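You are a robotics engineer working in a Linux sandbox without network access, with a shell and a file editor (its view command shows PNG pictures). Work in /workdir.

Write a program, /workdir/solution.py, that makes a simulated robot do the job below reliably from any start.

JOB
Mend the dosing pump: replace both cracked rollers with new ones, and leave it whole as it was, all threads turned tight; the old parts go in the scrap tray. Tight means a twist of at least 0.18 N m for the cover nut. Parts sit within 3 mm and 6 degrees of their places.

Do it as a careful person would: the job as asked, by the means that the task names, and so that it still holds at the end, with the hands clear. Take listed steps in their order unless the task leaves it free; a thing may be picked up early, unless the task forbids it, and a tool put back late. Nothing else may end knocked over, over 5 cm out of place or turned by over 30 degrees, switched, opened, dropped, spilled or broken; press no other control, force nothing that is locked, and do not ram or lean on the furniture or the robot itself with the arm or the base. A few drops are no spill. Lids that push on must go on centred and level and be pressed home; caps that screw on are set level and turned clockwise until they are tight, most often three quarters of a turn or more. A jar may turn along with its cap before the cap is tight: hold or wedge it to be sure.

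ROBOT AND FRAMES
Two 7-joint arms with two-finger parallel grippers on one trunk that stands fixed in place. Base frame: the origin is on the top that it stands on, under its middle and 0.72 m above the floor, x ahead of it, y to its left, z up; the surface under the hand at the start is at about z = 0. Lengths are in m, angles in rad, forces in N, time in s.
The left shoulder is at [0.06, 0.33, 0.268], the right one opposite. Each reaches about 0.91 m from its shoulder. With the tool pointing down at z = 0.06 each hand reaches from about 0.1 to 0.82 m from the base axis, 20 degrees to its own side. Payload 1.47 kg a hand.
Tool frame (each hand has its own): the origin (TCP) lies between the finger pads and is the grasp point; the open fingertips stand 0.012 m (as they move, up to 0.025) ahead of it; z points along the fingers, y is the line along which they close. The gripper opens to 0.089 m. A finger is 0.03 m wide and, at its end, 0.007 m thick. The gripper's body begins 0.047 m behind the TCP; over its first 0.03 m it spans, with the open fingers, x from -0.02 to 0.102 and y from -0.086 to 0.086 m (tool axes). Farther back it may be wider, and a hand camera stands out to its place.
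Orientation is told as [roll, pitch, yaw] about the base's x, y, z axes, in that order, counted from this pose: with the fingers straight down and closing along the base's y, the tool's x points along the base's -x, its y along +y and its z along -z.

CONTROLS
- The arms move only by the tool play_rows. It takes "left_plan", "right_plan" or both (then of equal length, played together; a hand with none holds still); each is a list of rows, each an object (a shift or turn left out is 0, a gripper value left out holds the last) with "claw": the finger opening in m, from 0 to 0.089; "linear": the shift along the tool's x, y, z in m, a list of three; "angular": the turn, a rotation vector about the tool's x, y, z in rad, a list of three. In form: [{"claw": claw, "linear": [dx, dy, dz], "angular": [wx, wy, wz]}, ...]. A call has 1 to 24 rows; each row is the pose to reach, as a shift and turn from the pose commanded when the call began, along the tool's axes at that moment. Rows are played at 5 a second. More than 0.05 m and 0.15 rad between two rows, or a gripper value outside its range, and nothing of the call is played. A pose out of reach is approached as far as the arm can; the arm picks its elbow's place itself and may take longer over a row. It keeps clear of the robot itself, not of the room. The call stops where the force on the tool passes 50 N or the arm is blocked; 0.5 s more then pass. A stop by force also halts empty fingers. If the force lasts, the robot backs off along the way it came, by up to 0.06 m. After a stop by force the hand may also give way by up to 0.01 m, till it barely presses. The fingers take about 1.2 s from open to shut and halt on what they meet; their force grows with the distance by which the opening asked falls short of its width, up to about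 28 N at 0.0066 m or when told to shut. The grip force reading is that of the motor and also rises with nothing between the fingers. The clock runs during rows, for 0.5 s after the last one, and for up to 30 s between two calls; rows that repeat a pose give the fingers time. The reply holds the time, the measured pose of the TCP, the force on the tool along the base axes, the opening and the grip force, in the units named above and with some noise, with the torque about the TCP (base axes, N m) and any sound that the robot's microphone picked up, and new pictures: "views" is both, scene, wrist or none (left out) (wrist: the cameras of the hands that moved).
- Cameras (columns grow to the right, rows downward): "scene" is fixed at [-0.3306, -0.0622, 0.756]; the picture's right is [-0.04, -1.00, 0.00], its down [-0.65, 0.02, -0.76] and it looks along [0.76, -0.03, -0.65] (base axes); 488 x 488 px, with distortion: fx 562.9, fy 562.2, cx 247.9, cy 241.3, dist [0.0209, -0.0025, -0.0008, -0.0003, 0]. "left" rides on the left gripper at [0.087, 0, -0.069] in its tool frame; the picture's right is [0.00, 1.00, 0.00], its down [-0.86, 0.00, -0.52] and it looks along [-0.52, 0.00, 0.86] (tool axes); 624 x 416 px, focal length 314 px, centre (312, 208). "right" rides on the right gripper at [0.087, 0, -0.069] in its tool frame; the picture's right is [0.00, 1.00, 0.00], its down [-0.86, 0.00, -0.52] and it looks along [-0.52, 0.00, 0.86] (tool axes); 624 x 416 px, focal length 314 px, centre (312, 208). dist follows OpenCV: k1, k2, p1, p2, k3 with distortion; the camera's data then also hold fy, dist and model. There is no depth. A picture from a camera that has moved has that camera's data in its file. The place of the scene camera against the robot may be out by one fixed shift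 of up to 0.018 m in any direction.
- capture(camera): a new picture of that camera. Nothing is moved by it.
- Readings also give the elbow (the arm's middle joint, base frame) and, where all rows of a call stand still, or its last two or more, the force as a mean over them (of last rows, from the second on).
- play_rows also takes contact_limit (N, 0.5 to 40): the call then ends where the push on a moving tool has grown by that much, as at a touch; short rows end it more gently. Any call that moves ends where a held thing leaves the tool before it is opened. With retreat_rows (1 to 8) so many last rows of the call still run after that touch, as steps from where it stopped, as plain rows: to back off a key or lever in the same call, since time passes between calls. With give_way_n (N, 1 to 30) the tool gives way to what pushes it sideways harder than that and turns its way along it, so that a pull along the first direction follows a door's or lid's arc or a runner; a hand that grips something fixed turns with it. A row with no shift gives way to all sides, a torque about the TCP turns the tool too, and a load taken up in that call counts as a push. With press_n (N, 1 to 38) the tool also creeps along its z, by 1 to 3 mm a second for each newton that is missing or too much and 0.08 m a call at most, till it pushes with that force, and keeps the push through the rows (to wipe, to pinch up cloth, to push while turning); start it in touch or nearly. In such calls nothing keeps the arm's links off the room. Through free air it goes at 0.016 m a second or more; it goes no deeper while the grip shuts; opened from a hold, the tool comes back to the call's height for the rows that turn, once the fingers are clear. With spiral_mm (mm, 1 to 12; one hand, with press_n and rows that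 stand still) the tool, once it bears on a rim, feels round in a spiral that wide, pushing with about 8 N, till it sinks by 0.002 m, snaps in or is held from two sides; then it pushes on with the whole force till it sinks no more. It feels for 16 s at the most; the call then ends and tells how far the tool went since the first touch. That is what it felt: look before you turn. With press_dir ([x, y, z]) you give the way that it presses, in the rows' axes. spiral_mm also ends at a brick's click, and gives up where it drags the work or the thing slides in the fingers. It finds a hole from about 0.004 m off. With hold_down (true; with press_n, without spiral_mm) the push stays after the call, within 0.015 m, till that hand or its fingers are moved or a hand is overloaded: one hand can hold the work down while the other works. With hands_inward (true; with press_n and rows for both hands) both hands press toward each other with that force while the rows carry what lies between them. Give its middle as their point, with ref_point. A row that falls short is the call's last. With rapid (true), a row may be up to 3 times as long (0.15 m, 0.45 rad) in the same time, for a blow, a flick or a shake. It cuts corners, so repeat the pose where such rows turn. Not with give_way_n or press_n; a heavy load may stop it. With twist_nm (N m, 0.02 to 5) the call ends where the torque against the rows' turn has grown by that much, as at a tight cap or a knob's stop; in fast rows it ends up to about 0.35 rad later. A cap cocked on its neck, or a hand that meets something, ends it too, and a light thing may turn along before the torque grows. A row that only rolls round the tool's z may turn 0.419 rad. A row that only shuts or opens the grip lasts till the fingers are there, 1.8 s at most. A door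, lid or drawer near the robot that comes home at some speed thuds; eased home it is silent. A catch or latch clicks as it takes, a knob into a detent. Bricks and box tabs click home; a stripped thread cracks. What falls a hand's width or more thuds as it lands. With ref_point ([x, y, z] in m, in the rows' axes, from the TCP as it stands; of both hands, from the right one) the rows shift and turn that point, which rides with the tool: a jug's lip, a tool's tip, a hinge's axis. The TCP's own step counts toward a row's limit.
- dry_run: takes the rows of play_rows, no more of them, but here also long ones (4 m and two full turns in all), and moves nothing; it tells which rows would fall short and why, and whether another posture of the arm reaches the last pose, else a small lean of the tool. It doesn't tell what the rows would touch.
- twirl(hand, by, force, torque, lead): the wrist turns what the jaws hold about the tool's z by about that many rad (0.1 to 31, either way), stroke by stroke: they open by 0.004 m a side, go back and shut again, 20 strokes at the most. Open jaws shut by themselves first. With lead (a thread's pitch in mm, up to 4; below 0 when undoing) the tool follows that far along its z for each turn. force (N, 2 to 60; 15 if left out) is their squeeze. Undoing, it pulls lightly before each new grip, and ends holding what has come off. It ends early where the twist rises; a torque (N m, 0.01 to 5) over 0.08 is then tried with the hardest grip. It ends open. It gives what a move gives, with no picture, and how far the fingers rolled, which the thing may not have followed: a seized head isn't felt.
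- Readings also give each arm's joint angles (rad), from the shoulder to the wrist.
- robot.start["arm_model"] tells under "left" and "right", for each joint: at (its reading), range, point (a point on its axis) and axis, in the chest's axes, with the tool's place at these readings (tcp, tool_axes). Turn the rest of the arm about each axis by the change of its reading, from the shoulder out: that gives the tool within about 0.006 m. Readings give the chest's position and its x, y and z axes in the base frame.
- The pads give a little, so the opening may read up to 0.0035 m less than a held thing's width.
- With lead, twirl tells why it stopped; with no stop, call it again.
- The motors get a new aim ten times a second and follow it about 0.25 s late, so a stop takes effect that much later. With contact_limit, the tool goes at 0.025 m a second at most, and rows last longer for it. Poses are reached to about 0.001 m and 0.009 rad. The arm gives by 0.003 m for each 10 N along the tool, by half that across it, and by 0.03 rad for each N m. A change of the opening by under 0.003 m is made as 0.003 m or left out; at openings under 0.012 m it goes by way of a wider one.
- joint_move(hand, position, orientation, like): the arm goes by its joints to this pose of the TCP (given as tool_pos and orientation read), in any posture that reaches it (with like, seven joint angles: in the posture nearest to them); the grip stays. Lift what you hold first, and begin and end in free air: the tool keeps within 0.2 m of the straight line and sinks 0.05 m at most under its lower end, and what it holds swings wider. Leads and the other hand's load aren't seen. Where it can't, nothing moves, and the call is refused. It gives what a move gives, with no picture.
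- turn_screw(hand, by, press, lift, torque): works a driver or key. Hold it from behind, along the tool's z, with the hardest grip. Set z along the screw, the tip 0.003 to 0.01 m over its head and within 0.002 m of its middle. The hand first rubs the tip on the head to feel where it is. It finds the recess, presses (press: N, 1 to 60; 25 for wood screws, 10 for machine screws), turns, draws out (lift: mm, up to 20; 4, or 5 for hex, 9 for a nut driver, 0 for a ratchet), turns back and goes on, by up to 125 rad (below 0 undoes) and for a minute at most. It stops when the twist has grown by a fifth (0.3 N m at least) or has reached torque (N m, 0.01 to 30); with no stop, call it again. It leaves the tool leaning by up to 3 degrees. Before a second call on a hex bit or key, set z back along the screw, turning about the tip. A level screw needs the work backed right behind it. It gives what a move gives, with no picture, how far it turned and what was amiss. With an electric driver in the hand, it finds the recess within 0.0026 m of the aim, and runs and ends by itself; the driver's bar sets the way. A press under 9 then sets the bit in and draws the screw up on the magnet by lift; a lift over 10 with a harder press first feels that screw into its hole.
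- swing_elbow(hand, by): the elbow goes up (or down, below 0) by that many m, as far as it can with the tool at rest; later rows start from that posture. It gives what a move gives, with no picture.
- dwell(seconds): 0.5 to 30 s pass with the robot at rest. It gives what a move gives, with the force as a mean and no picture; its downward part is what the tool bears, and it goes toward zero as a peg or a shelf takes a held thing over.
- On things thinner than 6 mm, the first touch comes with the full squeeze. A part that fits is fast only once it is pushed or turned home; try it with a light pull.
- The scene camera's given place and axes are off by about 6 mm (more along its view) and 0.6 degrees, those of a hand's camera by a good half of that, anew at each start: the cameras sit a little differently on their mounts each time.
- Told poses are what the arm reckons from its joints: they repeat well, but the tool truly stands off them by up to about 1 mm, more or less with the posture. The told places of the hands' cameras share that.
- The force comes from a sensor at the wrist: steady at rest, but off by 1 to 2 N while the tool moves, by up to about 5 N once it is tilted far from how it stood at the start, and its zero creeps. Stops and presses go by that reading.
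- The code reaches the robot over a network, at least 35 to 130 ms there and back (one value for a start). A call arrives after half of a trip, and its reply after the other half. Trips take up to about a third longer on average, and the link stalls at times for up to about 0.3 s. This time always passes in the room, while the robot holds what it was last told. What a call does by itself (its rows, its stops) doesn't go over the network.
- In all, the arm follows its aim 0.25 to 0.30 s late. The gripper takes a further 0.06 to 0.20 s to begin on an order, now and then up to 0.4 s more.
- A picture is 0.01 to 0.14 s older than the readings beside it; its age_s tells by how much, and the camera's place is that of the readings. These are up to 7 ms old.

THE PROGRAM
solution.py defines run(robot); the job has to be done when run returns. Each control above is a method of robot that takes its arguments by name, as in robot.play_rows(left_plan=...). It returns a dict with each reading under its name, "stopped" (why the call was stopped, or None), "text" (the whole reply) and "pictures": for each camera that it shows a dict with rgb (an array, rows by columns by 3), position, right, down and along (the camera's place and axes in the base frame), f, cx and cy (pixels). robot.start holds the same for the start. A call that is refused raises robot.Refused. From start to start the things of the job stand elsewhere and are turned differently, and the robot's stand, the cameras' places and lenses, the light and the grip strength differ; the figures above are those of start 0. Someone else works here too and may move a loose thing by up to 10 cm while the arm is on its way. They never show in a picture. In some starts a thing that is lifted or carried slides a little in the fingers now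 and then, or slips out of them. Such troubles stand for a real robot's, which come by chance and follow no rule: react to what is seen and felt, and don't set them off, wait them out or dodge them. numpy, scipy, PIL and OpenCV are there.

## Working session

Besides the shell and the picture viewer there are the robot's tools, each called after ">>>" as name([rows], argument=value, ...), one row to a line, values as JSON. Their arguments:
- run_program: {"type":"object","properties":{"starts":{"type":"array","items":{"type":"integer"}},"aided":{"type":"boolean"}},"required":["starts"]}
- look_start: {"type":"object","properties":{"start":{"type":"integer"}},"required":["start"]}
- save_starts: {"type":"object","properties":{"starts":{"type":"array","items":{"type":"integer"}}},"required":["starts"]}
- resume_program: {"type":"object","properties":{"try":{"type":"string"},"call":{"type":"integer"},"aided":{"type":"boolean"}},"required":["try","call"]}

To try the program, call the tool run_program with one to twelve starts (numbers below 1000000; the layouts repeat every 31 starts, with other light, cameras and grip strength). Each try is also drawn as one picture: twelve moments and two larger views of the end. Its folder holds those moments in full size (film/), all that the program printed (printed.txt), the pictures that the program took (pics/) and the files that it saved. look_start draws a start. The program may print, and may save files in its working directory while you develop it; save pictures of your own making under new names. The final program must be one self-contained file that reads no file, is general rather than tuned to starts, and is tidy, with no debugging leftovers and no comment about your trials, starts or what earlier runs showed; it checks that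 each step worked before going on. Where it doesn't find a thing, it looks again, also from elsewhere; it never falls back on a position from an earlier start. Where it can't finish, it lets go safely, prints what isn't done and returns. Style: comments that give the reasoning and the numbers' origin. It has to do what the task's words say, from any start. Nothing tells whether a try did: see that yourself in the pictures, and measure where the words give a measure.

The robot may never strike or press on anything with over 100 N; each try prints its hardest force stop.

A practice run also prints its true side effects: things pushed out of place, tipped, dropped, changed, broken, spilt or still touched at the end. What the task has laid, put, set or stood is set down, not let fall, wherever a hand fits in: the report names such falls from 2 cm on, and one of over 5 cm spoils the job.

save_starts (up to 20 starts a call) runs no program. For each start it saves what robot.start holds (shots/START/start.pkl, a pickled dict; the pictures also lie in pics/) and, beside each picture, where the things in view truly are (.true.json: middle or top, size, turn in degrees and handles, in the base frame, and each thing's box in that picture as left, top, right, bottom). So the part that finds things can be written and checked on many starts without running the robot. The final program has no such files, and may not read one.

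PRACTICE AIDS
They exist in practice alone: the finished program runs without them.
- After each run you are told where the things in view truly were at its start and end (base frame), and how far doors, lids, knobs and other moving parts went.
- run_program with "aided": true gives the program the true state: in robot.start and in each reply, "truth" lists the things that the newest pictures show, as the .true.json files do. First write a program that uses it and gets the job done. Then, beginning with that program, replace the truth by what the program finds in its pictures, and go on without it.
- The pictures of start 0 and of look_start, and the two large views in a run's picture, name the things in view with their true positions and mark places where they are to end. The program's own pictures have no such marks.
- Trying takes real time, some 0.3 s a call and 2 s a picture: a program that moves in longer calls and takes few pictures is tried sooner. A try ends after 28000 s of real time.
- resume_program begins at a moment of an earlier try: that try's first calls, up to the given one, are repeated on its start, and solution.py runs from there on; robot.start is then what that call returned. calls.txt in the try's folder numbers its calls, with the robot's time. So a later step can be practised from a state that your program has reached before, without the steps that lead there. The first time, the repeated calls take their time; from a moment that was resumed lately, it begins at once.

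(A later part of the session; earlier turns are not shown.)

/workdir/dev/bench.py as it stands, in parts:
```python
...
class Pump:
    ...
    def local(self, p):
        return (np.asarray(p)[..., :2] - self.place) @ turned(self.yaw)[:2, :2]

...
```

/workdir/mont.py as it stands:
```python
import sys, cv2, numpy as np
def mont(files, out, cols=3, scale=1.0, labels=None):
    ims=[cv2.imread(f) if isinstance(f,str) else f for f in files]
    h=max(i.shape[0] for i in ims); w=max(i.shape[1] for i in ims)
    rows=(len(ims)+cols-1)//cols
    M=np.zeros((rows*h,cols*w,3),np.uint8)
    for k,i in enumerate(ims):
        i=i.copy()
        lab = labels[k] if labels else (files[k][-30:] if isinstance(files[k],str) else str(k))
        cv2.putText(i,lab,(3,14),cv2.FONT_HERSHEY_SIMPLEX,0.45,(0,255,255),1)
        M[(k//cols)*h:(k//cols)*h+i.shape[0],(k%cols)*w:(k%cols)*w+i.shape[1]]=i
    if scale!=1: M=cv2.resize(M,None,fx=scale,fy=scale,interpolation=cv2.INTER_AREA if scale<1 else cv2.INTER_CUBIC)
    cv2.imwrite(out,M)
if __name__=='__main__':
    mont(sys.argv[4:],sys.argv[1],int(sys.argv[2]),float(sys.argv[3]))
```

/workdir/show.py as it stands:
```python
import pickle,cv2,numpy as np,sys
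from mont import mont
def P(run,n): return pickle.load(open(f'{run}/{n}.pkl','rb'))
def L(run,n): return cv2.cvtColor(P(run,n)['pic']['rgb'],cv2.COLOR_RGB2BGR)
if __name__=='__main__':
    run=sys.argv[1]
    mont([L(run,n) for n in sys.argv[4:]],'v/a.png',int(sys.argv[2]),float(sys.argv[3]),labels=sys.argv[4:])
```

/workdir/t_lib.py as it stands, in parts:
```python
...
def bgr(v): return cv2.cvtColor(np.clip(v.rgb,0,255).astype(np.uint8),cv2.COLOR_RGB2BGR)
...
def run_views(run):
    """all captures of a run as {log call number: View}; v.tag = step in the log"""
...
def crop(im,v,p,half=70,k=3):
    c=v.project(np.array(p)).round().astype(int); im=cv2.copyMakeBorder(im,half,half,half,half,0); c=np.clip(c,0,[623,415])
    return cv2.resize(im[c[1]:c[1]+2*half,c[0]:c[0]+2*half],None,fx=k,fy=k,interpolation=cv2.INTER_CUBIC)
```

```bash
cd /workdir && f(){ grep -v "pic {" runs/031_start$1/log.txt | awk '/ dry /{n++; if(n>2) next} !/ dry /{n=0} 1' | cut -c1-200; }; echo ==251; f 251 | grep -n -m1 -B25 -A10 REFUSED
```

```text
==251
41-[69 134s]  FAIL lay_aside the nut slipped out of the fingers
42-Trying again: the nut slipped out of the fingers
43-[69 134s] search nut
44-[71 138s]   approach -> ([452.0, -48.0, 300.0], 0, 0.45, 0.0, 'room', [40.0, 40.0, 40.0], 'q', [0.5, 0.6, 0.3, 1.0, 0.1, 1.9, -2.4])
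45-[72 138s]   suspects -> [([329.0, -103.0, 10.0], (1.4)), ([331.0, -104.0, 10.0], (1.37)), ([372.0, -216.0, 118.0], (1.3)), ([330.0, -175.0, 118.0], (1.12))]
46-[72 138s]   ranked 44 of 72 0.2 s
47-[74 149s]   approach -> ([310.0, -103.0, 170.0], 0, 0, 0.0, 'room', [31.0, 40.0, 40.0], 'q', [0.7, 0.2, 0.4, 2.0, -0.1, 1.0, -2.0])
48-[75 149s]   ranked 12 of 22 0.1 s
49-[78 156s]   approach -> ([347.0, -96.0, 170.0], -160, 0, 0.0, 'room', [36.0, 40.0, 40.0], 'q', [0.9, 0.2, 0.1, 2.0, -0.0, 1.0, 1.3])
50-[79 156s]   ranked 4 of 8 0.0 s
51-[81 159s]   approach -> ([326.0, -84.0, 170.0], -80, 0, 0.0, 'room', [38.0, 40.0, 40.0], 'q', [1.0, 0.1, 0.0, 2.1, -0.0, 1.0, 2.8])
52-[82 159s]   examine -> (3, [327.0, -98.0, 15.0], 'tilt', 88, 'merit', (1.46), 'err [1.1, 1.6, -18.9] tilt 88 dyaw 9')
53-[82 159s]   search -> ('astray', [327.1, -98.4, 15.1])
54-[82 159s] gather nut
55-[82 159s]   ranked 22 of 102 0.8 s
56-[85 168s]   approach -> ([325.0, -96.0, 32.0], 131, (0.21), (0.0), 'room', [4.0, 40.0, 40.0], 'q', [1.0, 0.2, 0.1, 2.3, -0.1, 0.4, 0.3])
57-[86 170s]   lower -> (0.1, 'F', [-0.5, 0.5, 0.3])
58-[87 171s]   close_on -> ([8.5, -0.0, 18.7], 'err [7.0, -5.2, -18.5] tilt 88 dyaw 9', 0.0259)
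59-[88 173s] lay_aside nut
60-[88 173s]   free_spots -> [([455.0, -115.0], 0), ([365.0, -40.0], 0), ([430.0, -90.0], 0)]
61-[88 173s]   ranked 18 of 360 3.3 s
62-[90 181s]   approach -> ([192.0, -208.0, 30.0], 120, 1.0, -0.5, 'room', [29.0, 40.0, 25.0], 'q', [1.4, 0.6, 0.3, 2.2, -1.8, 1.1, 2.3])
63-[91 182s]    play_rows {'contact_limit': 3} stopped in row 6 (left hand): the force on the tool changed by as much as w [] p [188.0, -207.0, 29.5] F [0.2, 0.8, 2.1] w 0.0259
64-[91 182s]   lower -> (5.6, 'F', [0.2, 0.8, 2.1])
65-[93 185s] search nut
66:[95 185s] REFUSED play_rows row 10 steps farther than a row can; nothing moved
67-Trying again: row 10 steps farther than a row can; nothing moved
68-[95 185s] search nut
69-[97 185s] REFUSED play_rows row 10 steps farther than a row can; nothing moved
70-Trying again: row 10 steps farther than a row can; nothing moved
71-[97 185s] search nut
72-[99 185s] REFUSED play_rows row 10 steps farther than a row can; nothing moved
73-Trying again: row 10 steps farther than a row can; nothing moved
74-[99 185s] search nut
75-[101 185s] REFUSED play_rows row 10 steps farther than a row can; nothing moved
76-Stopped: row 10 steps farther than a row can; nothing moved
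```

```bash
cd /workdir && ls runs/031_start258 runs/031_start258/pics | head -30; cat t_lib.py; cat t24.py | head -60; cat ed.py
```

```text
runs/031_start258:
calls.txt
film
film.png
log.txt
pics
printed.txt
solution.py

runs/031_start258/pics:
000_left.json
000_left.png
000_right.json
000_right.png
000_scene.json
000_scene.png
004_left.json
004_left.png
009_left.json
009_left.png
016_left.json
016_left.png
021_left.json
021_left.png
024_left.json
024_left.png
028_left.json
028_left.png
153_left.json
153_left.png
import sys,pickle,os,glob,json
import numpy as np
src=''.join(open(f'dev/{n}.py').read() for n in ['head','motion','vision','parts','astray','bench'] if os.path.exists(f'dev/{n}.py'))
exec(src)
from show import P
from mont import mont
def bgr(v): return cv2.cvtColor(np.clip(v.rgb,0,255).astype(np.uint8),cv2.COLOR_RGB2BGR)
def draw(im,v,pts,col=(0,255,255)):
    h=cv2.convexHull((v.project(pts)*16).astype(np.int32)); cv2.polylines(im,[h],True,col,1,cv2.LINE_AA,4)
def load_pic(f):
    d=json.load(open(f[:-4]+'.json')); d['rgb']=cv2.cvtColor(cv2.imread(f),cv2.COLOR_BGR2RGB); return d
def run_meta(run):
    L=open('runs/%s/log.txt'%run).read().split('\n')
    l=[x for x in L if 'measure_pump ->' in x][0]
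    t=eval(l.split('->')[1].replace('np.float64',''))
    return Pump(np.array(t[0])/1000,t[1]),np.array(t[5]),np.array(t[7],np.float32),t[8]
def run_views(run):
    """all captures of a run as {log call number: View}; v.tag = step in the log"""
    pump,mount,gains,side=run_meta(run)
    L=[];tag=''
    for x in open('runs/%s/log.txt'%run):
        if '   pic {' in x: L.append((int(x[1:].split()[0]),json.loads(x.split('pic ')[1]),tag))
        elif x.startswith('[') and x.split('] ')[1][0]!=' ': tag=x.split('] ')[1].strip()
    fs=[f for f in sorted(glob.glob('runs/%s/pics/*.png'%run),key=lambda f:int(f.split('/')[-1].split('_')[0])) if '/000_' not in f]
    assert len(fs)==len(L),(len(fs),len(L))
    out={}
    for f,(n,l,tag) in zip(fs,L):
        ax=Pose(None,*l['o'][::-1]).axes; d=load_pic(f); own=side in f
        v=View(d,gains if own else white_balance(d),mount*own,[np.array(l['p'])+b@ax.T for b in finger_bodies(l['w'])]); v.pos,v.tool,v.w,v.tag,v.own,v.yaw=np.array(l['p']),ax,l['w'],tag,own,l['o'][2]; out[n]=v
    return pump,out
def crop(im,v,p,half=70,k=3):
    c=v.project(np.array(p)).round().astype(int); im=cv2.copyMakeBorder(im,half,half,half,half,0); c=np.clip(c,0,[623,415])
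    return cv2.resize(im[c[1]:c[1]+2*half,c[0]:c[0]+2*half],None,fx=k,fy=k,interpolation=cv2.INTER_CUBIC)
from t23 import *
class FA(Arm):
    def __init__(s,side): s.side=side; s.sign=1 if side=='left' else -1; s.shoulder=np.array([.06,.33*s.sign])
for d in samples():
    if len(d['views'])<3: continue
    m,part=fake(d); kind=d['kind']; m.arm=FA(d['side']); m.other=FA('right' if d['side']=='left' else 'left')
    wide=d['views'][-4] if len(d['views'])>=4 else d['views'][0]; close=d['views'][-3:] if len(d['views'])>=4 else d['views'][1:]
    c=d['c']+([0,0,0.029] if kind is COVER else 0)
    lie=m.examine(part,close,wide.on_plane(wide.project(c),np.arange(0.17,0.004,-0.001)[:,None]))
    m.note_lie(part,lie); s='%s %s t%d z%.0f %s'%(d['id'],d['name'][-7:],d['truth']['tilt'],c[2]*1000,part.where)
    if part.where=='astray':
        t=time.time(); G=any_grips(kind,part.lie)
        for w,ch in G:
            for play in (0.018,0.008):
                R=m.ranked(ch,w+play,part)
                if R: break
            s+=' | w%.0f p%.0f ok %d'%(w*1000,play*1000,len(R))
            if R:
                p=R[0]; l=min((best_lean(way*p.axes.T@part.lie.axes[:,2]) for way in kind.ways_up),key=lambda f:f[1])
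                s+=' pitch %.2f roll %.2f -> %s left %.2f mid %s'%(p.pitch,p.roll,l[0],l[1],np.round(p.axes.T@(part.lie.middle-p.place)*1000)[::2]); break
        s+=' %.0fs'%(time.time()-t)
    print(s)
def sub(path, old, new, count=1):
    s=open(path).read()
    assert s.count(old)>=1, (path, old[:60])
    if count==1: assert s.count(old)==1, (path, old[:60], s.count(old))
    open(path,'w').write(s.replace(old,new))
def between(path, a, b, new):
    s=open(path).read(); i=s.index(a); j=s.index(b,i) if b else len(s)
    open(path,'w').write(s[:i]+new+s[j:])
```

```bash
cd /workdir && f(){ grep -v "pic {" runs/031_start$1/log.txt | grep -v " dry " | grep -v "approach ->" | grep -v swing_elbow | cut -c1-170; }; for s in 218 262 256 260; do echo == $s; f $s | tac | awk '{print} /TESTDROP/{exit}' | tac | head -22; done
```

```text
== 218
[156 325s]   TESTDROP cracked roller z 183.5
[157 331s]    play_rows {} test drop [] p [90.4, 124.6, 154.6] F [0.1, -0.1, -0.4] w 0.0
[157 331s]  FAIL scrap the cracked roller slipped out of the fingers
Trying again: the cracked roller slipped out of the fingers
[157 331s] search cracked roller
[160 337s]   suspects -> [([245.0, 39.0, 73.0], (0.77))]
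[160 337s]   ranked 72 of 72 0.1 s
[164 343s]   ranked 22 of 22 0.0 s
[167 347s]   ranked 14 of 14 0.0 s
[170 350s]   examine -> (3, [256.0, 30.0, 13.0], 'tilt', 89, 'merit', (1.33), 'err [0.6, -0.4, -10.8] tilt 90 dyaw 52')
[175 361s]   suspects -> [([244.0, 39.0, 73.0], (0.85))]
[175 361s]   search -> ('astray', [255.6, 29.6, 13.2])
[175 361s] gather cracked roller
[175 361s]   ranked 0 of 56 0.4 s
[175 361s]   ranked 0 of 56 0.4 s
[175 361s]   ranked 0 of 18 0.1 s
[175 361s]   ranked 0 of 18 0.1 s
[175 361s]  FAIL gather the fingers cannot get at the cracked roller
[175 361s] fetch cracked roller
[178 366s] park
[179 370s]   park -> ('left', [329.5, 599.6, 428.5], [0.464, -0.517, -0.86, 1.717, -0.386, 1.766, -1.819])
[180 375s]    joint_move [-0.761, -0.271, -0.023, 1.737, -0.002, 1.679, 0.0]
== 262
[156 317s]   TESTDROP cracked roller z 183.6
[157 323s]    play_rows {} test drop [] p [192.2, 53.5, 183.4] F [0.1, 0.0, 0.1] w 0.0
[157 323s]  FAIL scrap the cracked roller slipped out of the fingers
Trying again: the cracked roller slipped out of the fingers
[157 323s] search cracked roller
[160 327s]   suspects -> [([170.0, -97.0, 13.0], (1.66))]
[160 327s]   ranked 46 of 72 0.1 s
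[163 332s]   ranked 18 of 22 0.0 s
[166 337s]   ranked 9 of 12 0.0 s
[169 340s]   examine -> (3, [169.0, -96.0, 12.0], 'tilt', 87, 'merit', (1.6), 'err [1.2, -0.2, -12.1] tilt 90 dyaw -42')
[169 340s]   search -> ('astray', [169.2, -96.2, 11.9])
[169 340s] gather cracked roller
[169 340s]   ranked 0 of 68 0.5 s
[169 340s]   ranked 0 of 68 0.5 s
[169 340s]   ranked 0 of 10 0.1 s
[169 340s]   ranked 0 of 10 0.1 s
[169 340s]  FAIL gather the fingers cannot get at the cracked roller
[169 340s] fetch cracked roller
[171 346s] park
[172 351s]   park -> ('left', [329.5, 598.3, 428.5], [0.674, -0.66, -0.906, 1.707, -0.522, 1.841, 1.491])
[173 355s]    joint_move [-0.752, -0.276, -0.023, 1.74, -0.007, 1.677, 0.007]
[173 355s] gather cracked roller
== 256
[238 450s]   TESTDROP new roller z 190.0
[239 454s]    play_rows {} test drop [] p [272.2, -170.7, 159.6] F [-0.3, 0.2, -0.4] w 0.0
[239 454s]  FAIL put_in the new roller slipped out of the fingers
Trying again: the new roller slipped out of the fingers
[239 454s] search new roller
[242 459s]   suspects -> [([236.0, -155.0, 63.0], (1.46)), ([118.0, -305.0, 18.0], (0.92)), ([328.0, -150.0, 63.0], (0.92)), ([259.0, -206.0, 127.0], (0.9))]
[242 459s]   ranked 63 of 72 0.1 s
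[245 470s]   ranked 22 of 22 0.0 s
[248 474s]   ranked 14 of 14 0.0 s
[251 478s]   examine -> (3, [237.0, -158.0, 63.0], 'tilt', 1, 'merit', (1.11), 'err [0.6, -0.6, -12.4] tilt 0 dyaw 67')
[251 478s]   ranked 0 of 72 0.2 s
[251 478s]   examine -> (1, [130.0, -300.0, 43.0], 'tilt', 35, 'merit', (1.01), 'err [-106.0, -142.8, -32.4] tilt 0 dyaw 67')
[251 478s]   ranked 69 of 72 0.1 s
[254 483s]   ranked 22 of 22 0.0 s
[257 486s]   ranked 14 of 14 0.0 s
[260 490s]   examine -> (3, [328.0, -143.0, 51.0], 'tilt', 83, 'merit', (0.69), 'err [56.1, -14.5, -26.3] tilt 0 dyaw 82')
[263 495s]   suspects -> [([240.0, -155.0, 63.0], (1.31)), ([217.0, -175.0, 87.0], (0.92)), ([325.0, -151.0, 63.0], (0.87)), ([528.0, -231.0, 13.0], (0.85))]
[263 495s]   ranked 66 of 72 0.1 s
[266 505s]   ranked 22 of 22 0.0 s
[269 509s]   ranked 14 of 14 0.0 s
[272 512s]   examine -> (3, [214.0, -177.0, 75.0], 'tilt', 83, 'merit', (0.96), 'err [-22.4, -19.9, -0.4] tilt 0 dyaw 67')
[272 512s]   ranked 11 of 72 0.2 s
== 260
[221 409s]   TESTDROP rotor cap z 149.8
[222 414s]    play_rows {} test drop [] p [221.6, -201.1, 134.5] F [-0.2, -0.3, 0.2] w 0.0
[222 414s]  FAIL put_in the rotor cap slipped out of the fingers
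Trying again: the rotor cap slipped out of the fingers
[222 414s] search rotor cap
[225 419s]   suspects -> [([241.0, -196.0, 57.0], (1.45))]
[225 419s]   ranked 56 of 72 0.1 s
[228 424s]   ranked 22 of 22 0.0 s
[231 428s]   ranked 14 of 14 0.0 s
[234 431s]   examine -> (3, [241.0, -195.0, 60.0], 'tilt', 180, 'merit', (1.66), 'err [-0.5, -0.3, -6.4] tilt 180 dyaw 66')
[234 431s]   search -> ('astray', [241.5, -195.3, 59.6])
[234 431s] gather rotor cap
[234 431s]   ranked 0 of 2304 15.7 s
[234 431s]   ranked 0 of 2304 15.7 s
[234 431s]  FAIL gather the fingers cannot get at the rotor cap
[234 431s] fetch rotor cap
[236 464s] park
[237 469s]   park -> ('left', [329.3, 598.0, 431.0], [0.649, -0.637, -0.899, 1.702, -0.506, 1.836, 2.695])
[238 473s]    joint_move [-0.745, -0.276, -0.03, 1.745, -0.009, 1.67, 0.009]
[238 473s] gather rotor cap
[238 473s]   ranked 0 of 2304 15.0 s
[238 473s]   ranked 0 of 2304 14.8 s
```

```bash
cd /workdir && cat > t26.py <<'E'
from t_lib import *
ims=[]
for s,ns,p in ((258,(286,293),(.269,-.02,.01)),(218,(160,167),(.256,.03,.013)),(262,(160,166),(.169,-.096,.012)),(256,(242,248),(.237,-.158,.063)),(260,(225,231),(.241,-.195,.06))):
    pump,V=run_views('031_start%d'%s)
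    print(s,np.round(pump.local(np.array(p))*1000))
    for n in ns:
        v=V[n]; ims.append(crop(bgr(v),v,p,100,2))
rows=[np.hstack(ims[0::2]),np.hstack(ims[1::2])]
cv2.imwrite('v/a.png',np.vstack(rows))
E
python3 t26.py
```

```text
258 [-119.   58.]
218 [-130.   94.]
262 [-104.  -43.]
256 [  8. -25.]
260 [-6. 29.]
```

View /workdir/v/a.png

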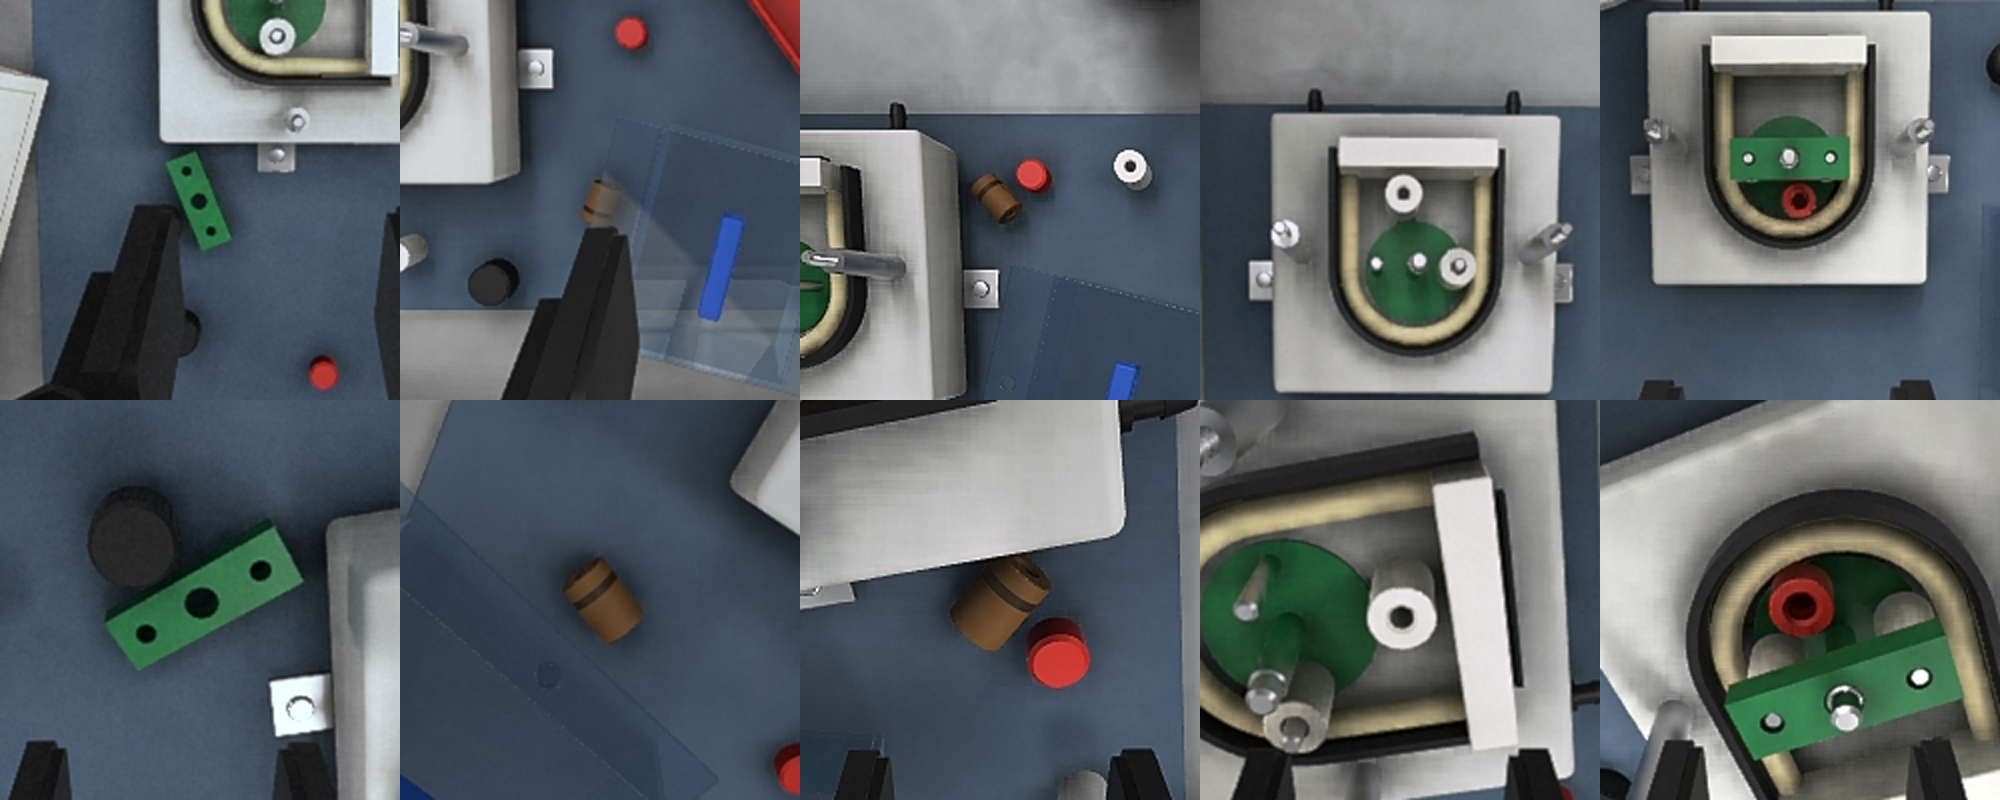

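```bash
cd /workdir && f(){ grep -v "pic {" runs/031_start$1/log.txt | grep -v " dry " | grep -v "approach ->" | grep -v swing_elbow | cut -c1-170; }; f 256 | tac | awk '{print} /TESTDROP/{exit}' | tac | sed -n 22,60p | head -30; echo; f 253 | tac | awk '{print} /TESTDROP/{exit}' | tac | grep -v ranked | head -40; cat t25.py; cat dev/e8.py
```

```text
[272 512s]   ranked 11 of 72 0.2 s
[275 518s]   ranked 0 of 0 0.0 s
[275 518s]   examine -> (2, [528.0, -235.0, 7.0], 'tilt', 89, 'merit', (0.96), 'err [256.3, -105.6, -70.0] tilt 0 dyaw 82')
[275 518s]   ranked 61 of 72 0.1 s
[278 522s]   ranked 15 of 22 0.0 s
[281 526s]   ranked 10 of 14 0.0 s
[284 532s]   examine -> (3, [275.0, -89.0, 53.0], 'tilt', 59, 'merit', (0.66), 'err [2.9, 40.1, -24.1] tilt 0 dyaw 82')
[288 542s]   suspects -> [([268.0, -53.0, 24.0], (1.29)), ([240.0, -165.0, 63.0], (1.23)), ([242.0, -213.0, 63.0], (0.97)), ([217.0, -120.0, 87.0], (0.9))]
[288 542s]   ranked 53 of 72 0.1 s
[292 558s]   ranked 13 of 22 0.0 s
[295 562s]   ranked 8 of 14 0.0 s
[298 568s]   examine -> (3, [273.0, -58.0, 4.0], 'tilt', 85, 'merit', (0.93), 'err [0.9, 70.9, -73.0] tilt 0 dyaw 82')
[298 568s]   ranked 45 of 72 0.1 s
[301 574s]   ranked 14 of 22 0.0 s
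[304 579s]   ranked 5 of 8 0.0 s
[308 587s]   examine -> (3, [240.0, -219.0, 48.0], 'tilt', 84, 'merit', (0.71), 'err [4.0, -62.3, -27.3] tilt 0 dyaw 67')
[308 587s]   ranked 72 of 72 0.1 s
[311 591s]   ranked 22 of 22 0.0 s
[314 595s]   ranked 14 of 14 0.0 s
[317 599s]   examine -> (3, [215.0, -120.0, 78.0], 'tilt', 66, 'merit', (0.72), 'err [-21.0, 37.2, 3.4] tilt 0 dyaw 67')
[317 599s]   search -> ('astray', [236.6, -157.6, 62.6])
[317 599s] gather new roller
[317 599s]   ranked 0 of 2592 13.3 s
[317 599s]   ranked 0 of 2592 13.6 s
[317 599s]  FAIL gather the fingers cannot get at the new roller
[317 599s] fetch new roller
[319 629s] park
[320 634s]   park -> ('left', [329.1, 599.5, 431.5], [0.817, -0.764, -0.911, 1.681, -0.623, 1.923, -0.262])
[321 638s]    joint_move [-0.756, -0.272, -0.021, 1.74, -0.01, 1.674, 0.009]
[321 638s] gather new roller

[190 386s]   TESTDROP new roller z 190.9
[191 391s]    play_rows {} test drop [] p [312.6, -179.0, 191.3] F [0.3, 0.0, 0.2] w 0.0
[191 391s]  FAIL put_in the new roller slipped out of the fingers
Trying again: the new roller slipped out of the fingers
[191 391s] search new roller
[195 398s]   suspects -> [([258.0, -77.0, 13.0], (1.65)), ([305.0, -200.0, 24.0], (1.21)), ([312.0, -284.0, 87.0], (0.94)), ([322.0, 16.0, 13.0], (0.9))]
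[206 420s]   examine -> (3, [256.0, -77.0, 13.0], 'tilt', 90, 'merit', (1.64), 'err [0.2, 0.3, -10.4] tilt 90 dyaw 71')
[206 420s]   search -> ('astray', [256.2, -76.7, 12.6])
[206 420s] gather new roller
[209 427s]   lower -> (0.2, 'F', [0.5, -0.3, 0.2])
[210 429s]   close_on -> ([6.7, 12.0, 20.4], 'err [6.7, -9.8, -10.5] tilt 90 dyaw 71', 0.0239)
[211 431s] lay_aside new roller
[211 431s]   free_spots -> [([485.0, -215.0], 0), ([465.0, -390.0], 0), ([435.0, -415.0], 0)]
[214 438s]    play_rows {'contact_limit': 3} stopped in row 6 (right hand): the force on the tool changed by as much as  [] p [298.7, -139.4, 35.1] F [0.1, -1.1, 1.2] w 0
[214 438s]   lower -> (9.4, 'F', [0.1, -1.1, 1.2])
[216 440s] search new roller
[220 448s]   suspects -> [([311.0, -151.0, 13.0], (1.75)), ([305.0, -199.0, 18.0], (1.13)), ([281.0, -268.0, 63.0], (0.97)), ([320.0, 19.0, 13.0], (0.94))]
[232 472s]   examine -> (3, [311.0, -152.0, 12.0], 'tilt', 90, 'merit', (1.59), 'err [0.9, -0.2, -11.1] tilt 90 dyaw 0')
[232 472s]   search -> ('astray', [310.9, -152.2, 11.9])
[232 472s] gather new roller
[236 482s]   lower -> (0.6, 'F', [0.6, -0.6, 0.2])
[239 487s]  FAIL gather the fingers closed to 0.0 mm, which is not the new roller
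Trying again: the fingers closed to 0.0 mm, which is not the new roller
[239 487s] search new roller
[243 493s]   suspects -> [([257.0, -90.0, 13.0], (1.72)), ([305.0, -200.0, 24.0], (1.27)), ([319.0, 20.0, 13.0], (0.91)), ([339.0, -270.0, 63.0], (0.87))]
[244 503s]    joint_move [0.469, -0.328, 0.0, 2.166, 0.002, 1.299, 0.0]
[254 518s]   examine -> (3, [255.0, -91.0, 13.0], 'tilt', 90, 'merit', (1.58), 'err [0.4, 0.2, -12.2] tilt 90 dyaw -11')
[254 518s]   search -> ('astray', [255.4, -90.8, 12.8])
[254 518s] gather new roller
[257 524s]   lower -> (-0.2, 'F', [0.5, -0.1, 0.2])
[258 526s]   close_on -> ([-7.0, -12.0, 19.7], 'err [-5.7, 10.5, -12.1] tilt 90 dyaw -11', 0.0239)
[259 529s] lay_aside new roller
[259 529s]   free_spots -> [([485.0, -215.0], 0), ([465.0, -390.0], 0), ([435.0, -415.0], 0)]
[263 537s]    play_rows {'contact_limit': 3} stopped in row 6 (right hand): the force on the tool changed by as much as  [] p [321.5, -140.9, 34.8] F [-0.2, -0.3, 0.9] w 
[263 537s]   lower -> (8.9, 'F', [-0.2, -0.3, 0.9])
[265 539s] search new roller
[268 544s]   suspects -> [([307.0, -152.0, 13.0], (1.75)), ([305.0, -200.0, 22.0], (1.16)), ([389.0, -331.0, 63.0], (0.79)), ([420.0, -313.0, 63.0], (0.74))]
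[277 563s]   examine -> (3, [308.0, -152.0, 12.0], 'tilt', 90, 'merit', (1.44), 'err [0.6, 0.3, -11.6] tilt 90 dyaw -1')
[277 563s]   search -> ('astray', [307.6, -151.7, 12.4])
[277 563s] gather new roller
from t_lib import *
pump=Pump((0.162,-0.15),-np.pi/2); S=np.array([.06,-.33]); top=np.array([0.076,-0.254,0.027])
solids=[Solid(pump.point(side, v, t), pump.yaw, half, 0.004 if t==0.051 else 0) for u, v, *half, t in Pump.PIECES for side in {u, -u}]+[Solid(at(S,0.012),0,(.063,.063),.063)]
w=float(sys.argv[1]); H=hand_points(w); F=H[:,2]>-0.04
R=[]
for yaw in np.radians(range(0,360,5)):
  for pitch in np.arange(-0.9,1.4,0.1):
    for roll in (0,-0.15,0.15,-0.3,0.3):
      ax=Pose(None,yaw,pitch,roll).axes
      if (-ax[:2,2])@((top[:2]-S)/0.0777)<0.2: continue
      W0=H@ax.T
      for shift in (0,-0.005,0.005,-0.01,0.01):
        for depth in (0.005,0.009,0.013,0.017):
          tip=top-[0,0,depth]-shift*ax[:,0]; W=W0+tip-TIP*ax[:,2]
          if W[:,2].min()<0.004: continue
          d=np.hypot(np.linalg.norm(W[:,:2]-S,axis=1),np.maximum(0.052-W[:,2],0))-np.where(F,0.070,0.06)
          if d.min()<-0.004: continue
          low=W[W[:,2]<0.13]; k=min(s.distance(low).min() for s in solids)
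          R.append((min(k,d.min()),'y%d p%.1f r%.2f sh%.0f d%.0f known %.1f capsule %.1f'%(np.degrees(yaw),pitch,roll,shift*1000,depth*1000,k*1000,d.min()*1000)))
R.sort(reverse=True); print(len(R))
for r in R[:22]: print(r[1])
print([r[1] for r in R if 'r0.00' in r[1]][:6])
import pickle
def run(robot):
    m=Mechanic.__new__(Mechanic); _S['m']=m
    robot.start.setdefault('arm_model',{s:{'point':[[0.06,0.33*k,0]]} for s,k in (('left',1),('right',-1))})
    Mechanic.__init__(m,robot); arm=m.arm
    arm.follow([Pose(np.array([0.1,-0.15,0.2]),np.pi/2)])
    for w in (0.026,0.0):
      arm.grip(w)
      for az in (78,):
        o=unit(np.radians(az))
        for yaw,pitch in ((np.radians(az),0.7),(np.radians(az),1.0),(np.radians(az),1.3),(np.radians(az+180),-0.6)):
            s=''
            for z in (0.01,0.015,0.02,0.025,0.03,0.035,0.045):
                rs=np.arange(0.112,0.07,-0.002)[:21]
                P=[Pose(at(m.other.shoulder+r*o,z),yaw,pitch).backed(TIP) for r in rs]
                poses=arm.path([P[0].backed(0.03)],0.2,1.5)[-3:]; n=len(poses)
                short=arm.short_rows(arm.rows_to(poses+P))
                k=min(short)-1-n if short else len(rs)
                if k<=0: s+=' | z%.0f none'%(z*1000); continue
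                p=P[k-1]; W=p.place+hand_points(w)@p.axes.T; d=np.linalg.norm(W[:,:2]-m.other.shoulder,axis=1); i=d.argmin()
                s+=' | z%.0f r%.0f (%.0f,%.0f)'%(z*1000,rs[k-1]*1000,d[i]*1000,W[i,2]*1000)
            print('w',w,'p',pitch,s)
GUARD_N,GUARD_S=200,500
```

```bash
cd /workdir && cat > t26.py <<'E'
from t_lib import *
pump,V=run_views('028_start238')
print(pump.place,pump.yaw,[(n,v.tag) for n,v in V.items()][:40])
ims=[bgr(V[n]) for n in list(V)[:4]]
sc=cv2.imread('runs/028_start238/pics/000_scene.png')
cv2.imwrite('v/a.png',np.vstack([np.hstack(ims[:2]),np.hstack(ims[2:4])]))
E
python3 t26.py
```

```text
[ 0.1616 -0.1495] -1.57 [(4, 'find_pump'), (10, 'measure_pump'), (14, 'measure_pump'), (18, 'survey'), (21, 'survey'), (175, 'scrap cracked roller'), (188, 'scrap cracked roller'), (195, 'pick_up new roller'), (198, 'pick_up new roller'), (203, 'put_in new roller'), (207, 'put_in new roller'), (218, 'search new roller'), (225, 'search new roller'), (229, 'search new roller'), (238, 'search new roller'), (241, 'search new roller'), (244, 'search new roller'), (247, 'search new roller'), (250, 'search new roller'), (253, 'search new roller'), (256, 'search new roller'), (259, 'search new roller'), (262, 'search new roller'), (266, 'search new roller'), (269, 'search new roller'), (272, 'search new roller'), (276, 'search new roller'), (279, 'search new roller'), (282, 'search new roller'), (286, 'search new roller'), (289, 'search new roller'), (292, 'search new roller'), (296, 'search new roller'), (299, 'search new roller'), (303, 'search new roller'), (307, 'search new roller'), (311, 'search new roller'), (315, 'search new roller'), (318, 'search new roller'), (323, 'search new roller')]
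```

View /workdir/v/a.png

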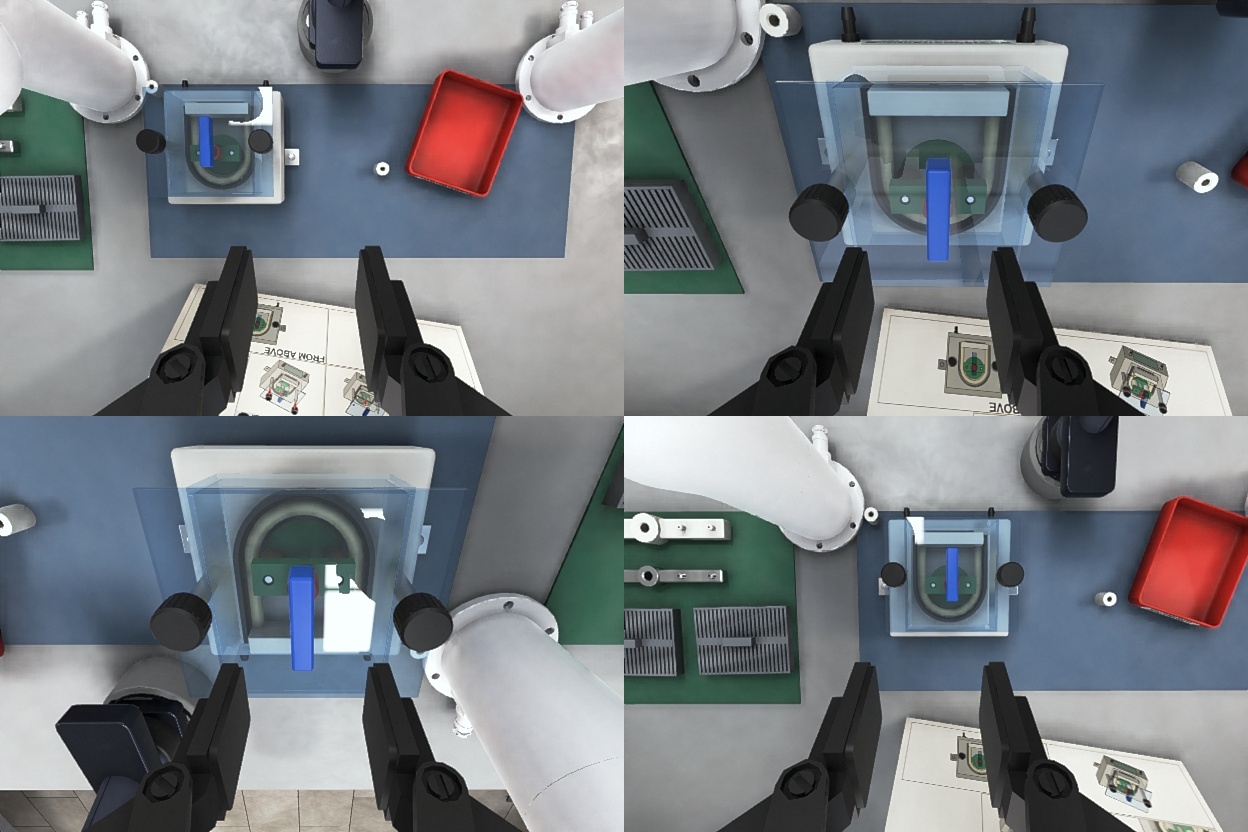

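```bash
cd /workdir && f(){ grep -v "pic {" runs/031_start$1/log.txt | grep -v " dry " | grep -v swing_elbow | cut -c1-170; }; f 253 | awk '/^\[206 /{p=1} p' | grep -v "room', \[40.0, 40.0, 40.0" | head -110 | grep -v "ranked [0-9]* of [0-9][0-9] 0.[01]"; cat > t26.py <<'E'
from t_lib import *
pump,V=run_views('031_start253')
print(pump.place,pump.yaw,[(n,v.tag[:6]) for n,v in V.items() if n>190])
ims=[bgr(V[n]) for n in (195,220,243,268)]
cv2.imwrite('v/a.png',np.vstack([np.hstack(ims[:2]),np.hstack(ims[2:4])]))
E
python3 t26.py
```

```text
[206 420s]   examine -> (3, [256.0, -77.0, 13.0], 'tilt', 90, 'merit', (1.64), 'err [0.2, 0.3, -10.4] tilt 90 dyaw 71')
[206 420s]   search -> ('astray', [256.2, -76.7, 12.6])
[206 420s] gather new roller
[206 420s]   ranked 0 of 56 0.4 s
[206 420s]   ranked 0 of 56 0.4 s
[208 425s]   approach -> ([250.0, -81.0, 33.0], -147, (0.0), (-0.01), 'room', [2.0, 40.0, 40.0], 'q', [0.9, -0.2, 0.1, 2.8, 0.0, 0.6, 0.3])
[209 427s]   lower -> (0.2, 'F', [0.5, -0.3, 0.2])
[210 429s]   close_on -> ([6.7, 12.0, 20.4], 'err [6.7, -9.8, -10.5] tilt 90 dyaw 71', 0.0239)
[211 431s] lay_aside new roller
[211 431s]   free_spots -> [([485.0, -215.0], 0), ([465.0, -390.0], 0), ([435.0, -415.0], 0)]
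[211 431s]   ranked 178 of 360 1.9 s
[213 436s]   approach -> ([300.0, -143.0, 32.0], -160, 0.0, 0.5, 'room', [21.0, 40.0, 40.0], 'q', [0.7, 0.0, 0.2, 2.6, -0.5, 0.9, 1.0])
[214 438s]    play_rows {'contact_limit': 3} stopped in row 6 (right hand): the force on the tool changed by as much as  [] p [298.7, -139.4, 35.1] F [0.1, -1.1, 1.2] w 0
[214 438s]   lower -> (9.4, 'F', [0.1, -1.1, 1.2])
[216 440s] search new roller
[220 448s]   suspects -> [([311.0, -151.0, 13.0], (1.75)), ([305.0, -199.0, 18.0], (1.13)), ([281.0, -268.0, 63.0], (0.97)), ([320.0, 19.0, 13.0], (0.94))]
[220 448s]   ranked 64 of 72 0.2 s
[223 462s]   approach -> ([322.0, -156.0, 106.0], -20, 0, 0.0, 'room', [19.0, 40.0, 40.0], 'q', [2.5, 0.9, -1.9, 2.7, 1.0, 1.1, -2.9])
[227 467s]   approach -> ([309.0, -163.0, 106.0], -100, 0, 0.0, 'room', [32.0, 40.0, 40.0], 'q', [2.6, 0.8, -2.0, 2.7, 0.9, 1.0, -1.5])
[231 472s]   approach -> ([299.0, -151.0, 106.0], -180, 0, 0.0, 'room', [22.0, 40.0, 40.0], 'q', [2.7, 0.9, -2.0, 2.7, 0.9, 1.1, -0.1])
[232 472s]   examine -> (3, [311.0, -152.0, 12.0], 'tilt', 90, 'merit', (1.59), 'err [0.9, -0.2, -11.1] tilt 90 dyaw 0')
[232 472s]   search -> ('astray', [310.9, -152.2, 11.9])
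[232 472s] gather new roller
[232 472s]   ranked 22 of 56 0.4 s
[235 480s]   approach -> ([308.0, -145.0, 33.0], -71, (-0.35), (-0.0), 'room', [19.0, 40.0, 40.0], 'q', [2.7, 0.4, -1.8, 2.6, 0.1, 0.8, -1.1])
[236 482s]   lower -> (0.6, 'F', [0.6, -0.6, 0.2])
[239 487s]  FAIL gather the fingers closed to 0.0 mm, which is not the new roller
Trying again: the fingers closed to 0.0 mm, which is not the new roller
[239 487s] search new roller
[243 493s]   suspects -> [([257.0, -90.0, 13.0], (1.72)), ([305.0, -200.0, 24.0], (1.27)), ([319.0, 20.0, 13.0], (0.91)), ([339.0, -270.0, 63.0], (0.87))]
[243 493s]   ranked 72 of 72 0.2 s
[244 503s]    joint_move [0.469, -0.328, 0.0, 2.166, 0.002, 1.299, 0.0]
[254 518s]   examine -> (3, [255.0, -91.0, 13.0], 'tilt', 90, 'merit', (1.58), 'err [0.4, 0.2, -12.2] tilt 90 dyaw -11')
[254 518s]   search -> ('astray', [255.4, -90.8, 12.8])
[254 518s] gather new roller
[254 518s]   ranked 0 of 56 0.4 s
[254 518s]   ranked 0 of 56 0.3 s
[256 522s]   approach -> ([261.0, -87.0, 33.0], -149, (0.0), (-0.0), 'room', [9.0, 40.0, 40.0], 'q', [0.6, -0.2, 0.3, 2.8, 0.1, 0.6, 0.3])
[257 524s]   lower -> (-0.2, 'F', [0.5, -0.1, 0.2])
[258 526s]   close_on -> ([-7.0, -12.0, 19.7], 'err [-5.7, 10.5, -12.1] tilt 90 dyaw -11', 0.0239)
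[259 529s] lay_aside new roller
[259 529s]   free_spots -> [([485.0, -215.0], 0), ([465.0, -390.0], 0), ([435.0, -415.0], 0)]
[259 529s]   ranked 163 of 360 2.2 s
[262 535s]   approach -> ([318.0, -141.0, 32.0], -80, 0.0, -0.5, 'room', [16.0, 40.0, 40.0], 'q', [0.6, 0.2, -0.1, 2.3, 0.2, 1.1, -1.4])
[263 537s]    play_rows {'contact_limit': 3} stopped in row 6 (right hand): the force on the tool changed by as much as  [] p [321.5, -140.9, 34.8] F [-0.2, -0.3, 0.9] w 
[263 537s]   lower -> (8.9, 'F', [-0.2, -0.3, 0.9])
[265 539s] search new roller
[268 544s]   suspects -> [([307.0, -152.0, 13.0], (1.75)), ([305.0, -200.0, 22.0], (1.16)), ([389.0, -331.0, 63.0], (0.79)), ([420.0, -313.0, 63.0], (0.74))]
[268 544s]   ranked 64 of 72 0.2 s
[270 556s]   approach -> ([318.0, -156.0, 106.0], -20, 0, 0.0, 'room', [19.0, 40.0, 40.0], 'q', [0.6, -0.3, 0.0, 2.8, 0.0, 0.7, -2.2])
[273 559s]   approach -> ([305.0, -164.0, 106.0], -100, 0, 0.0, 'room', [32.0, 40.0, 40.0], 'q', [0.4, -0.4, 0.3, 2.8, 0.1, 0.7, -0.9])
[276 563s]   approach -> ([295.0, -152.0, 106.0], -180, 0, 0.0, 'room', [23.0, 40.0, 40.0], 'q', [0.1, -0.5, 0.6, 2.8, 0.4, 0.8, 0.4])
[277 563s]   examine -> (3, [308.0, -152.0, 12.0], 'tilt', 90, 'merit', (1.44), 'err [0.6, 0.3, -11.6] tilt 90 dyaw -1')
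[277 563s]   search -> ('astray', [307.6, -151.7, 12.4])
[277 563s] gather new roller
[277 563s]   ranked 18 of 56 0.3 s
[288 570s]   approach -> ([302.0, -153.0, 36.0], -169, (0.52), (-0.0), 'room', [8.0, 40.0, 40.0], 'q', [0.9, -0.5, -0.4, 3.1, -1.5, 0.4, 1.8])
[289 573s]   lower -> (-0.0, 'F', [0.9, -0.3, 0.2])
[290 574s]   close_on -> ([-17.6, -0.1, 16.9], 'err [-11.2, -1.9, -11.5] tilt 90 dyaw -1', 0.0172)
[291 577s] lay_aside new roller
[291 577s]   free_spots -> [([485.0, -215.0], 0), ([465.0, -390.0], 0), ([435.0, -415.0], 0)]
[291 577s]   ranked 86 of 360 2.5 s
[294 587s]   approach -> ([425.0, -587.0, 29.0], 60, -0.65, 0.0, 'room', [26.0, 37.0, 40.0], 'q', [1.2, -0.9, -2.0, 2.1, -0.2, 0.8, 1.4])
[295 589s]    play_rows {'contact_limit': 3} stopped in row 6 (right hand): the force on the tool changed by as much as  [] p [424.0, -590.1, 29.4] F [0.4, 0.1, 0.4] w 0.
[295 589s]   lower -> (6.3, 'F', [0.4, 0.1, 0.4])
[297 593s] search new roller
[301 599s]   suspects -> [([441.0, -337.0, 14.0], (0.81)), ([319.0, -302.0, 87.0], (0.65)), ([409.0, -323.0, 112.0], (0.61)), ([316.0, -332.0, 63.0], (0.49))]
[301 599s]   ranked 51 of 72 0.2 s
[302 607s]    joint_move [-0.45, 0.154, -0.026, 1.649, 0.003, 1.339, -0.007]
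[305 614s]   approach -> ([446.0, -348.0, 107.0], -60, 0, 0.0, 'room', [22.0, 40.0, 40.0], 'q', [-0.2, -0.1, 0.1, 2.5, 0.0, 0.7, -2.1])
[308 618s]   approach -> ([454.0, -326.0, 171.0], -140, 0, 0.0, 'room', [27.0, 40.0, 40.0], 'q', [-0.2, -0.2, 0.2, 2.4, 0.1, 0.9, -0.7])
[312 622s]   examine -> (3, [433.0, -330.0, 6.0], 'tilt', 84, 'merit', (0.84), 'err [182.2, -124.1, -20.9] tilt 0 dyaw -28')
[316 629s]   suspects -> [([436.0, -343.0, 21.0], (1.18)), ([354.0, -333.0, 87.0], (0.77)), ([365.0, -427.0, 13.0], (0.56)), ([327.0, -343.0, 59.0], (0.53))]
[318 638s]   approach -> ([360.0, -323.0, 180.0], 60, 0, 0.0, 'room', [35.0, 40.0, 40.0], 'q', [-0.5, -0.6, 0.5, 2.7, 0.3, 1.0, 1.9])
[325 646s]   examine -> (3, [349.0, -328.0, 80.0], 'tilt', 82, 'merit', (0.9), 'err [97.8, -121.7, 53.5] tilt 0 dyaw -28')
[329 654s]   suspects -> [([301.0, -202.0, 24.0], (1.05)), ([273.0, -540.0, 70.0], (0.77)), ([123.0, -330.0, 49.0], (0.6)), ([382.0, -335.0, 63.0], (0.54))]
[329 654s]   ranked 52 of 72 0.2 s
[331 670s]   approach -> ([306.0, -212.0, 117.0], -60, 0, 0.0, 'room', [13.0, 40.0, 40.0], 'q', [0.6, -0.5, -0.2, 2.9, -0.1, 0.8, -1.6])
[334 676s]   approach -> ([289.0, -198.0, 117.0], 160, 0, 0.0, 'room', [15.0, 40.0, 40.0], 'q', [0.1, -0.6, 0.4, 2.9, 0.3, 0.9, 0.6])
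[335 676s]   ranked 5 of 8 0.0 s
[337 680s]   approach -> ([303.0, -191.0, 117.0], 80, 0, 0.0, 'room', [13.0, 40.0, 40.0], 'q', [-0.2, -0.7, 0.8, 2.8, 0.6, 0.9, 1.8])
[338 680s]   examine -> (3, [305.0, -201.0, 7.0], 'tilt', 84, 'merit', (1.06), 'err [53.9, 5.1, -20.1] tilt 0 dyaw -28')
[348 694s]   examine -> (3, [276.0, -546.0, 81.0], 'tilt', 90, 'merit', (0.22), 'err [-154.9, 30.6, 57.4] tilt 180 dyaw -45')
[353 704s]   suspects -> [([308.0, -501.0, 70.0], (1.02)), ([300.0, -454.0, 70.0], (0.85)), ([425.0, -327.0, 24.0], (0.6)), ([541.0, -206.0, 13.0], (0.57))]
[363 724s]   examine -> (3, [308.0, -501.0, 73.0], 'tilt', 88, 'merit', (0.22), 'err [-123.0, 76.3, 49.1] tilt 180 dyaw -45')
[372 735s]   examine -> (3, [301.0, -453.0, 59.0], 'tilt', 46, 'merit', (0.16), 'err [-129.7, 123.5, 35.0] tilt 180 dyaw -45')
[377 749s]   suspects -> [([297.0, -199.0, 18.0], (1.04)), ([379.0, -312.0, 82.0], (0.68)), ([325.0, -255.0, 82.0], (0.56)), ([403.0, -289.0, 82.0], (0.53))]
[ 0.3625 -0.2744] 5.492 [(195, 'search'), (199, 'search'), (203, 'search'), (206, 'search'), (220, 'search'), (224, 'search'), (228, 'search'), (232, 'search'), (243, 'search'), (248, 'search'), (251, 'search'), (254, 'search'), (268, 'search'), (271, 'search'), (274, 'search'), (277, 'search'), (301, 'search'), (306, 'search'), (309, 'search'), (312, 'search'), (316, 'search'), (319, 'search'), (322, 'search'), (325, 'search'), (329, 'search'), (332, 'search'), (335, 'search'), (338, 'search'), (342, 'search'), (345, 'search'), (348, 'search'), (353, 'search'), (357, 'search'), (360, 'search'), (363, 'search'), (366, 'search'), (369, 'search'), (372, 'search'), (377, 'search'), (380, 'search'), (383, 'search'), (386, 'search'), (389, 'search'), (393, 'search'), (398, 'search'), (401, 'search'), (404, 'search'),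 (407, 'search'), (410, 'search'), (413, 'search'), (417, 'search'), (422, 'search'), (426, 'search'), (430, 'search'), (433, 'search'), (436, 'search'), (440, 'search'), (444, 'search'), (447, 'search'), (451, 'search'), (454, 'search'), (457, 'search'), (460, 'search'), (463, 'search'), (467, 'search'), (470, 'search'), (473, 'search'), (476, 'search'), (480, 'search'), (483, 'search'), (486, 'search'), (490, 'search'), (493, 'search'), (496, 'search'), (500, 'search'), (503, 'search'), (507, 'search'), (510, 'search'), (514, 'search'), (517, 'search'), (521, 'search'), (526, 'search'), (530, 'search'), (533, 'search'), (536, 'search'), (540, 'search'), (544, 'search'), (547, 'search'), (550, 'search'), (553, 'search'), (556, 'search'), (559, 'search'), (563, 'search'), (567, 'search'), (570, 'search'), (573, 'search'), (576, 'search'), (579, 'search'), (582, 'search'), (586, 'search'), (589, 'search'), (592, 'search'), (595, 'search'), (598, 'search'), (602, 'search'), (605, 'search'), (608, 'search'), (612, 'search'), (615, 'search'), (618, 'search'), (621, 'search'), (624, 'search'), (628, 'search'), (633, 'search'), (636, 'search'), (639, 'search'), (642, 'search'), (647, 'search'), (651, 'search'), (654, 'search'), (657, 'search')]
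```

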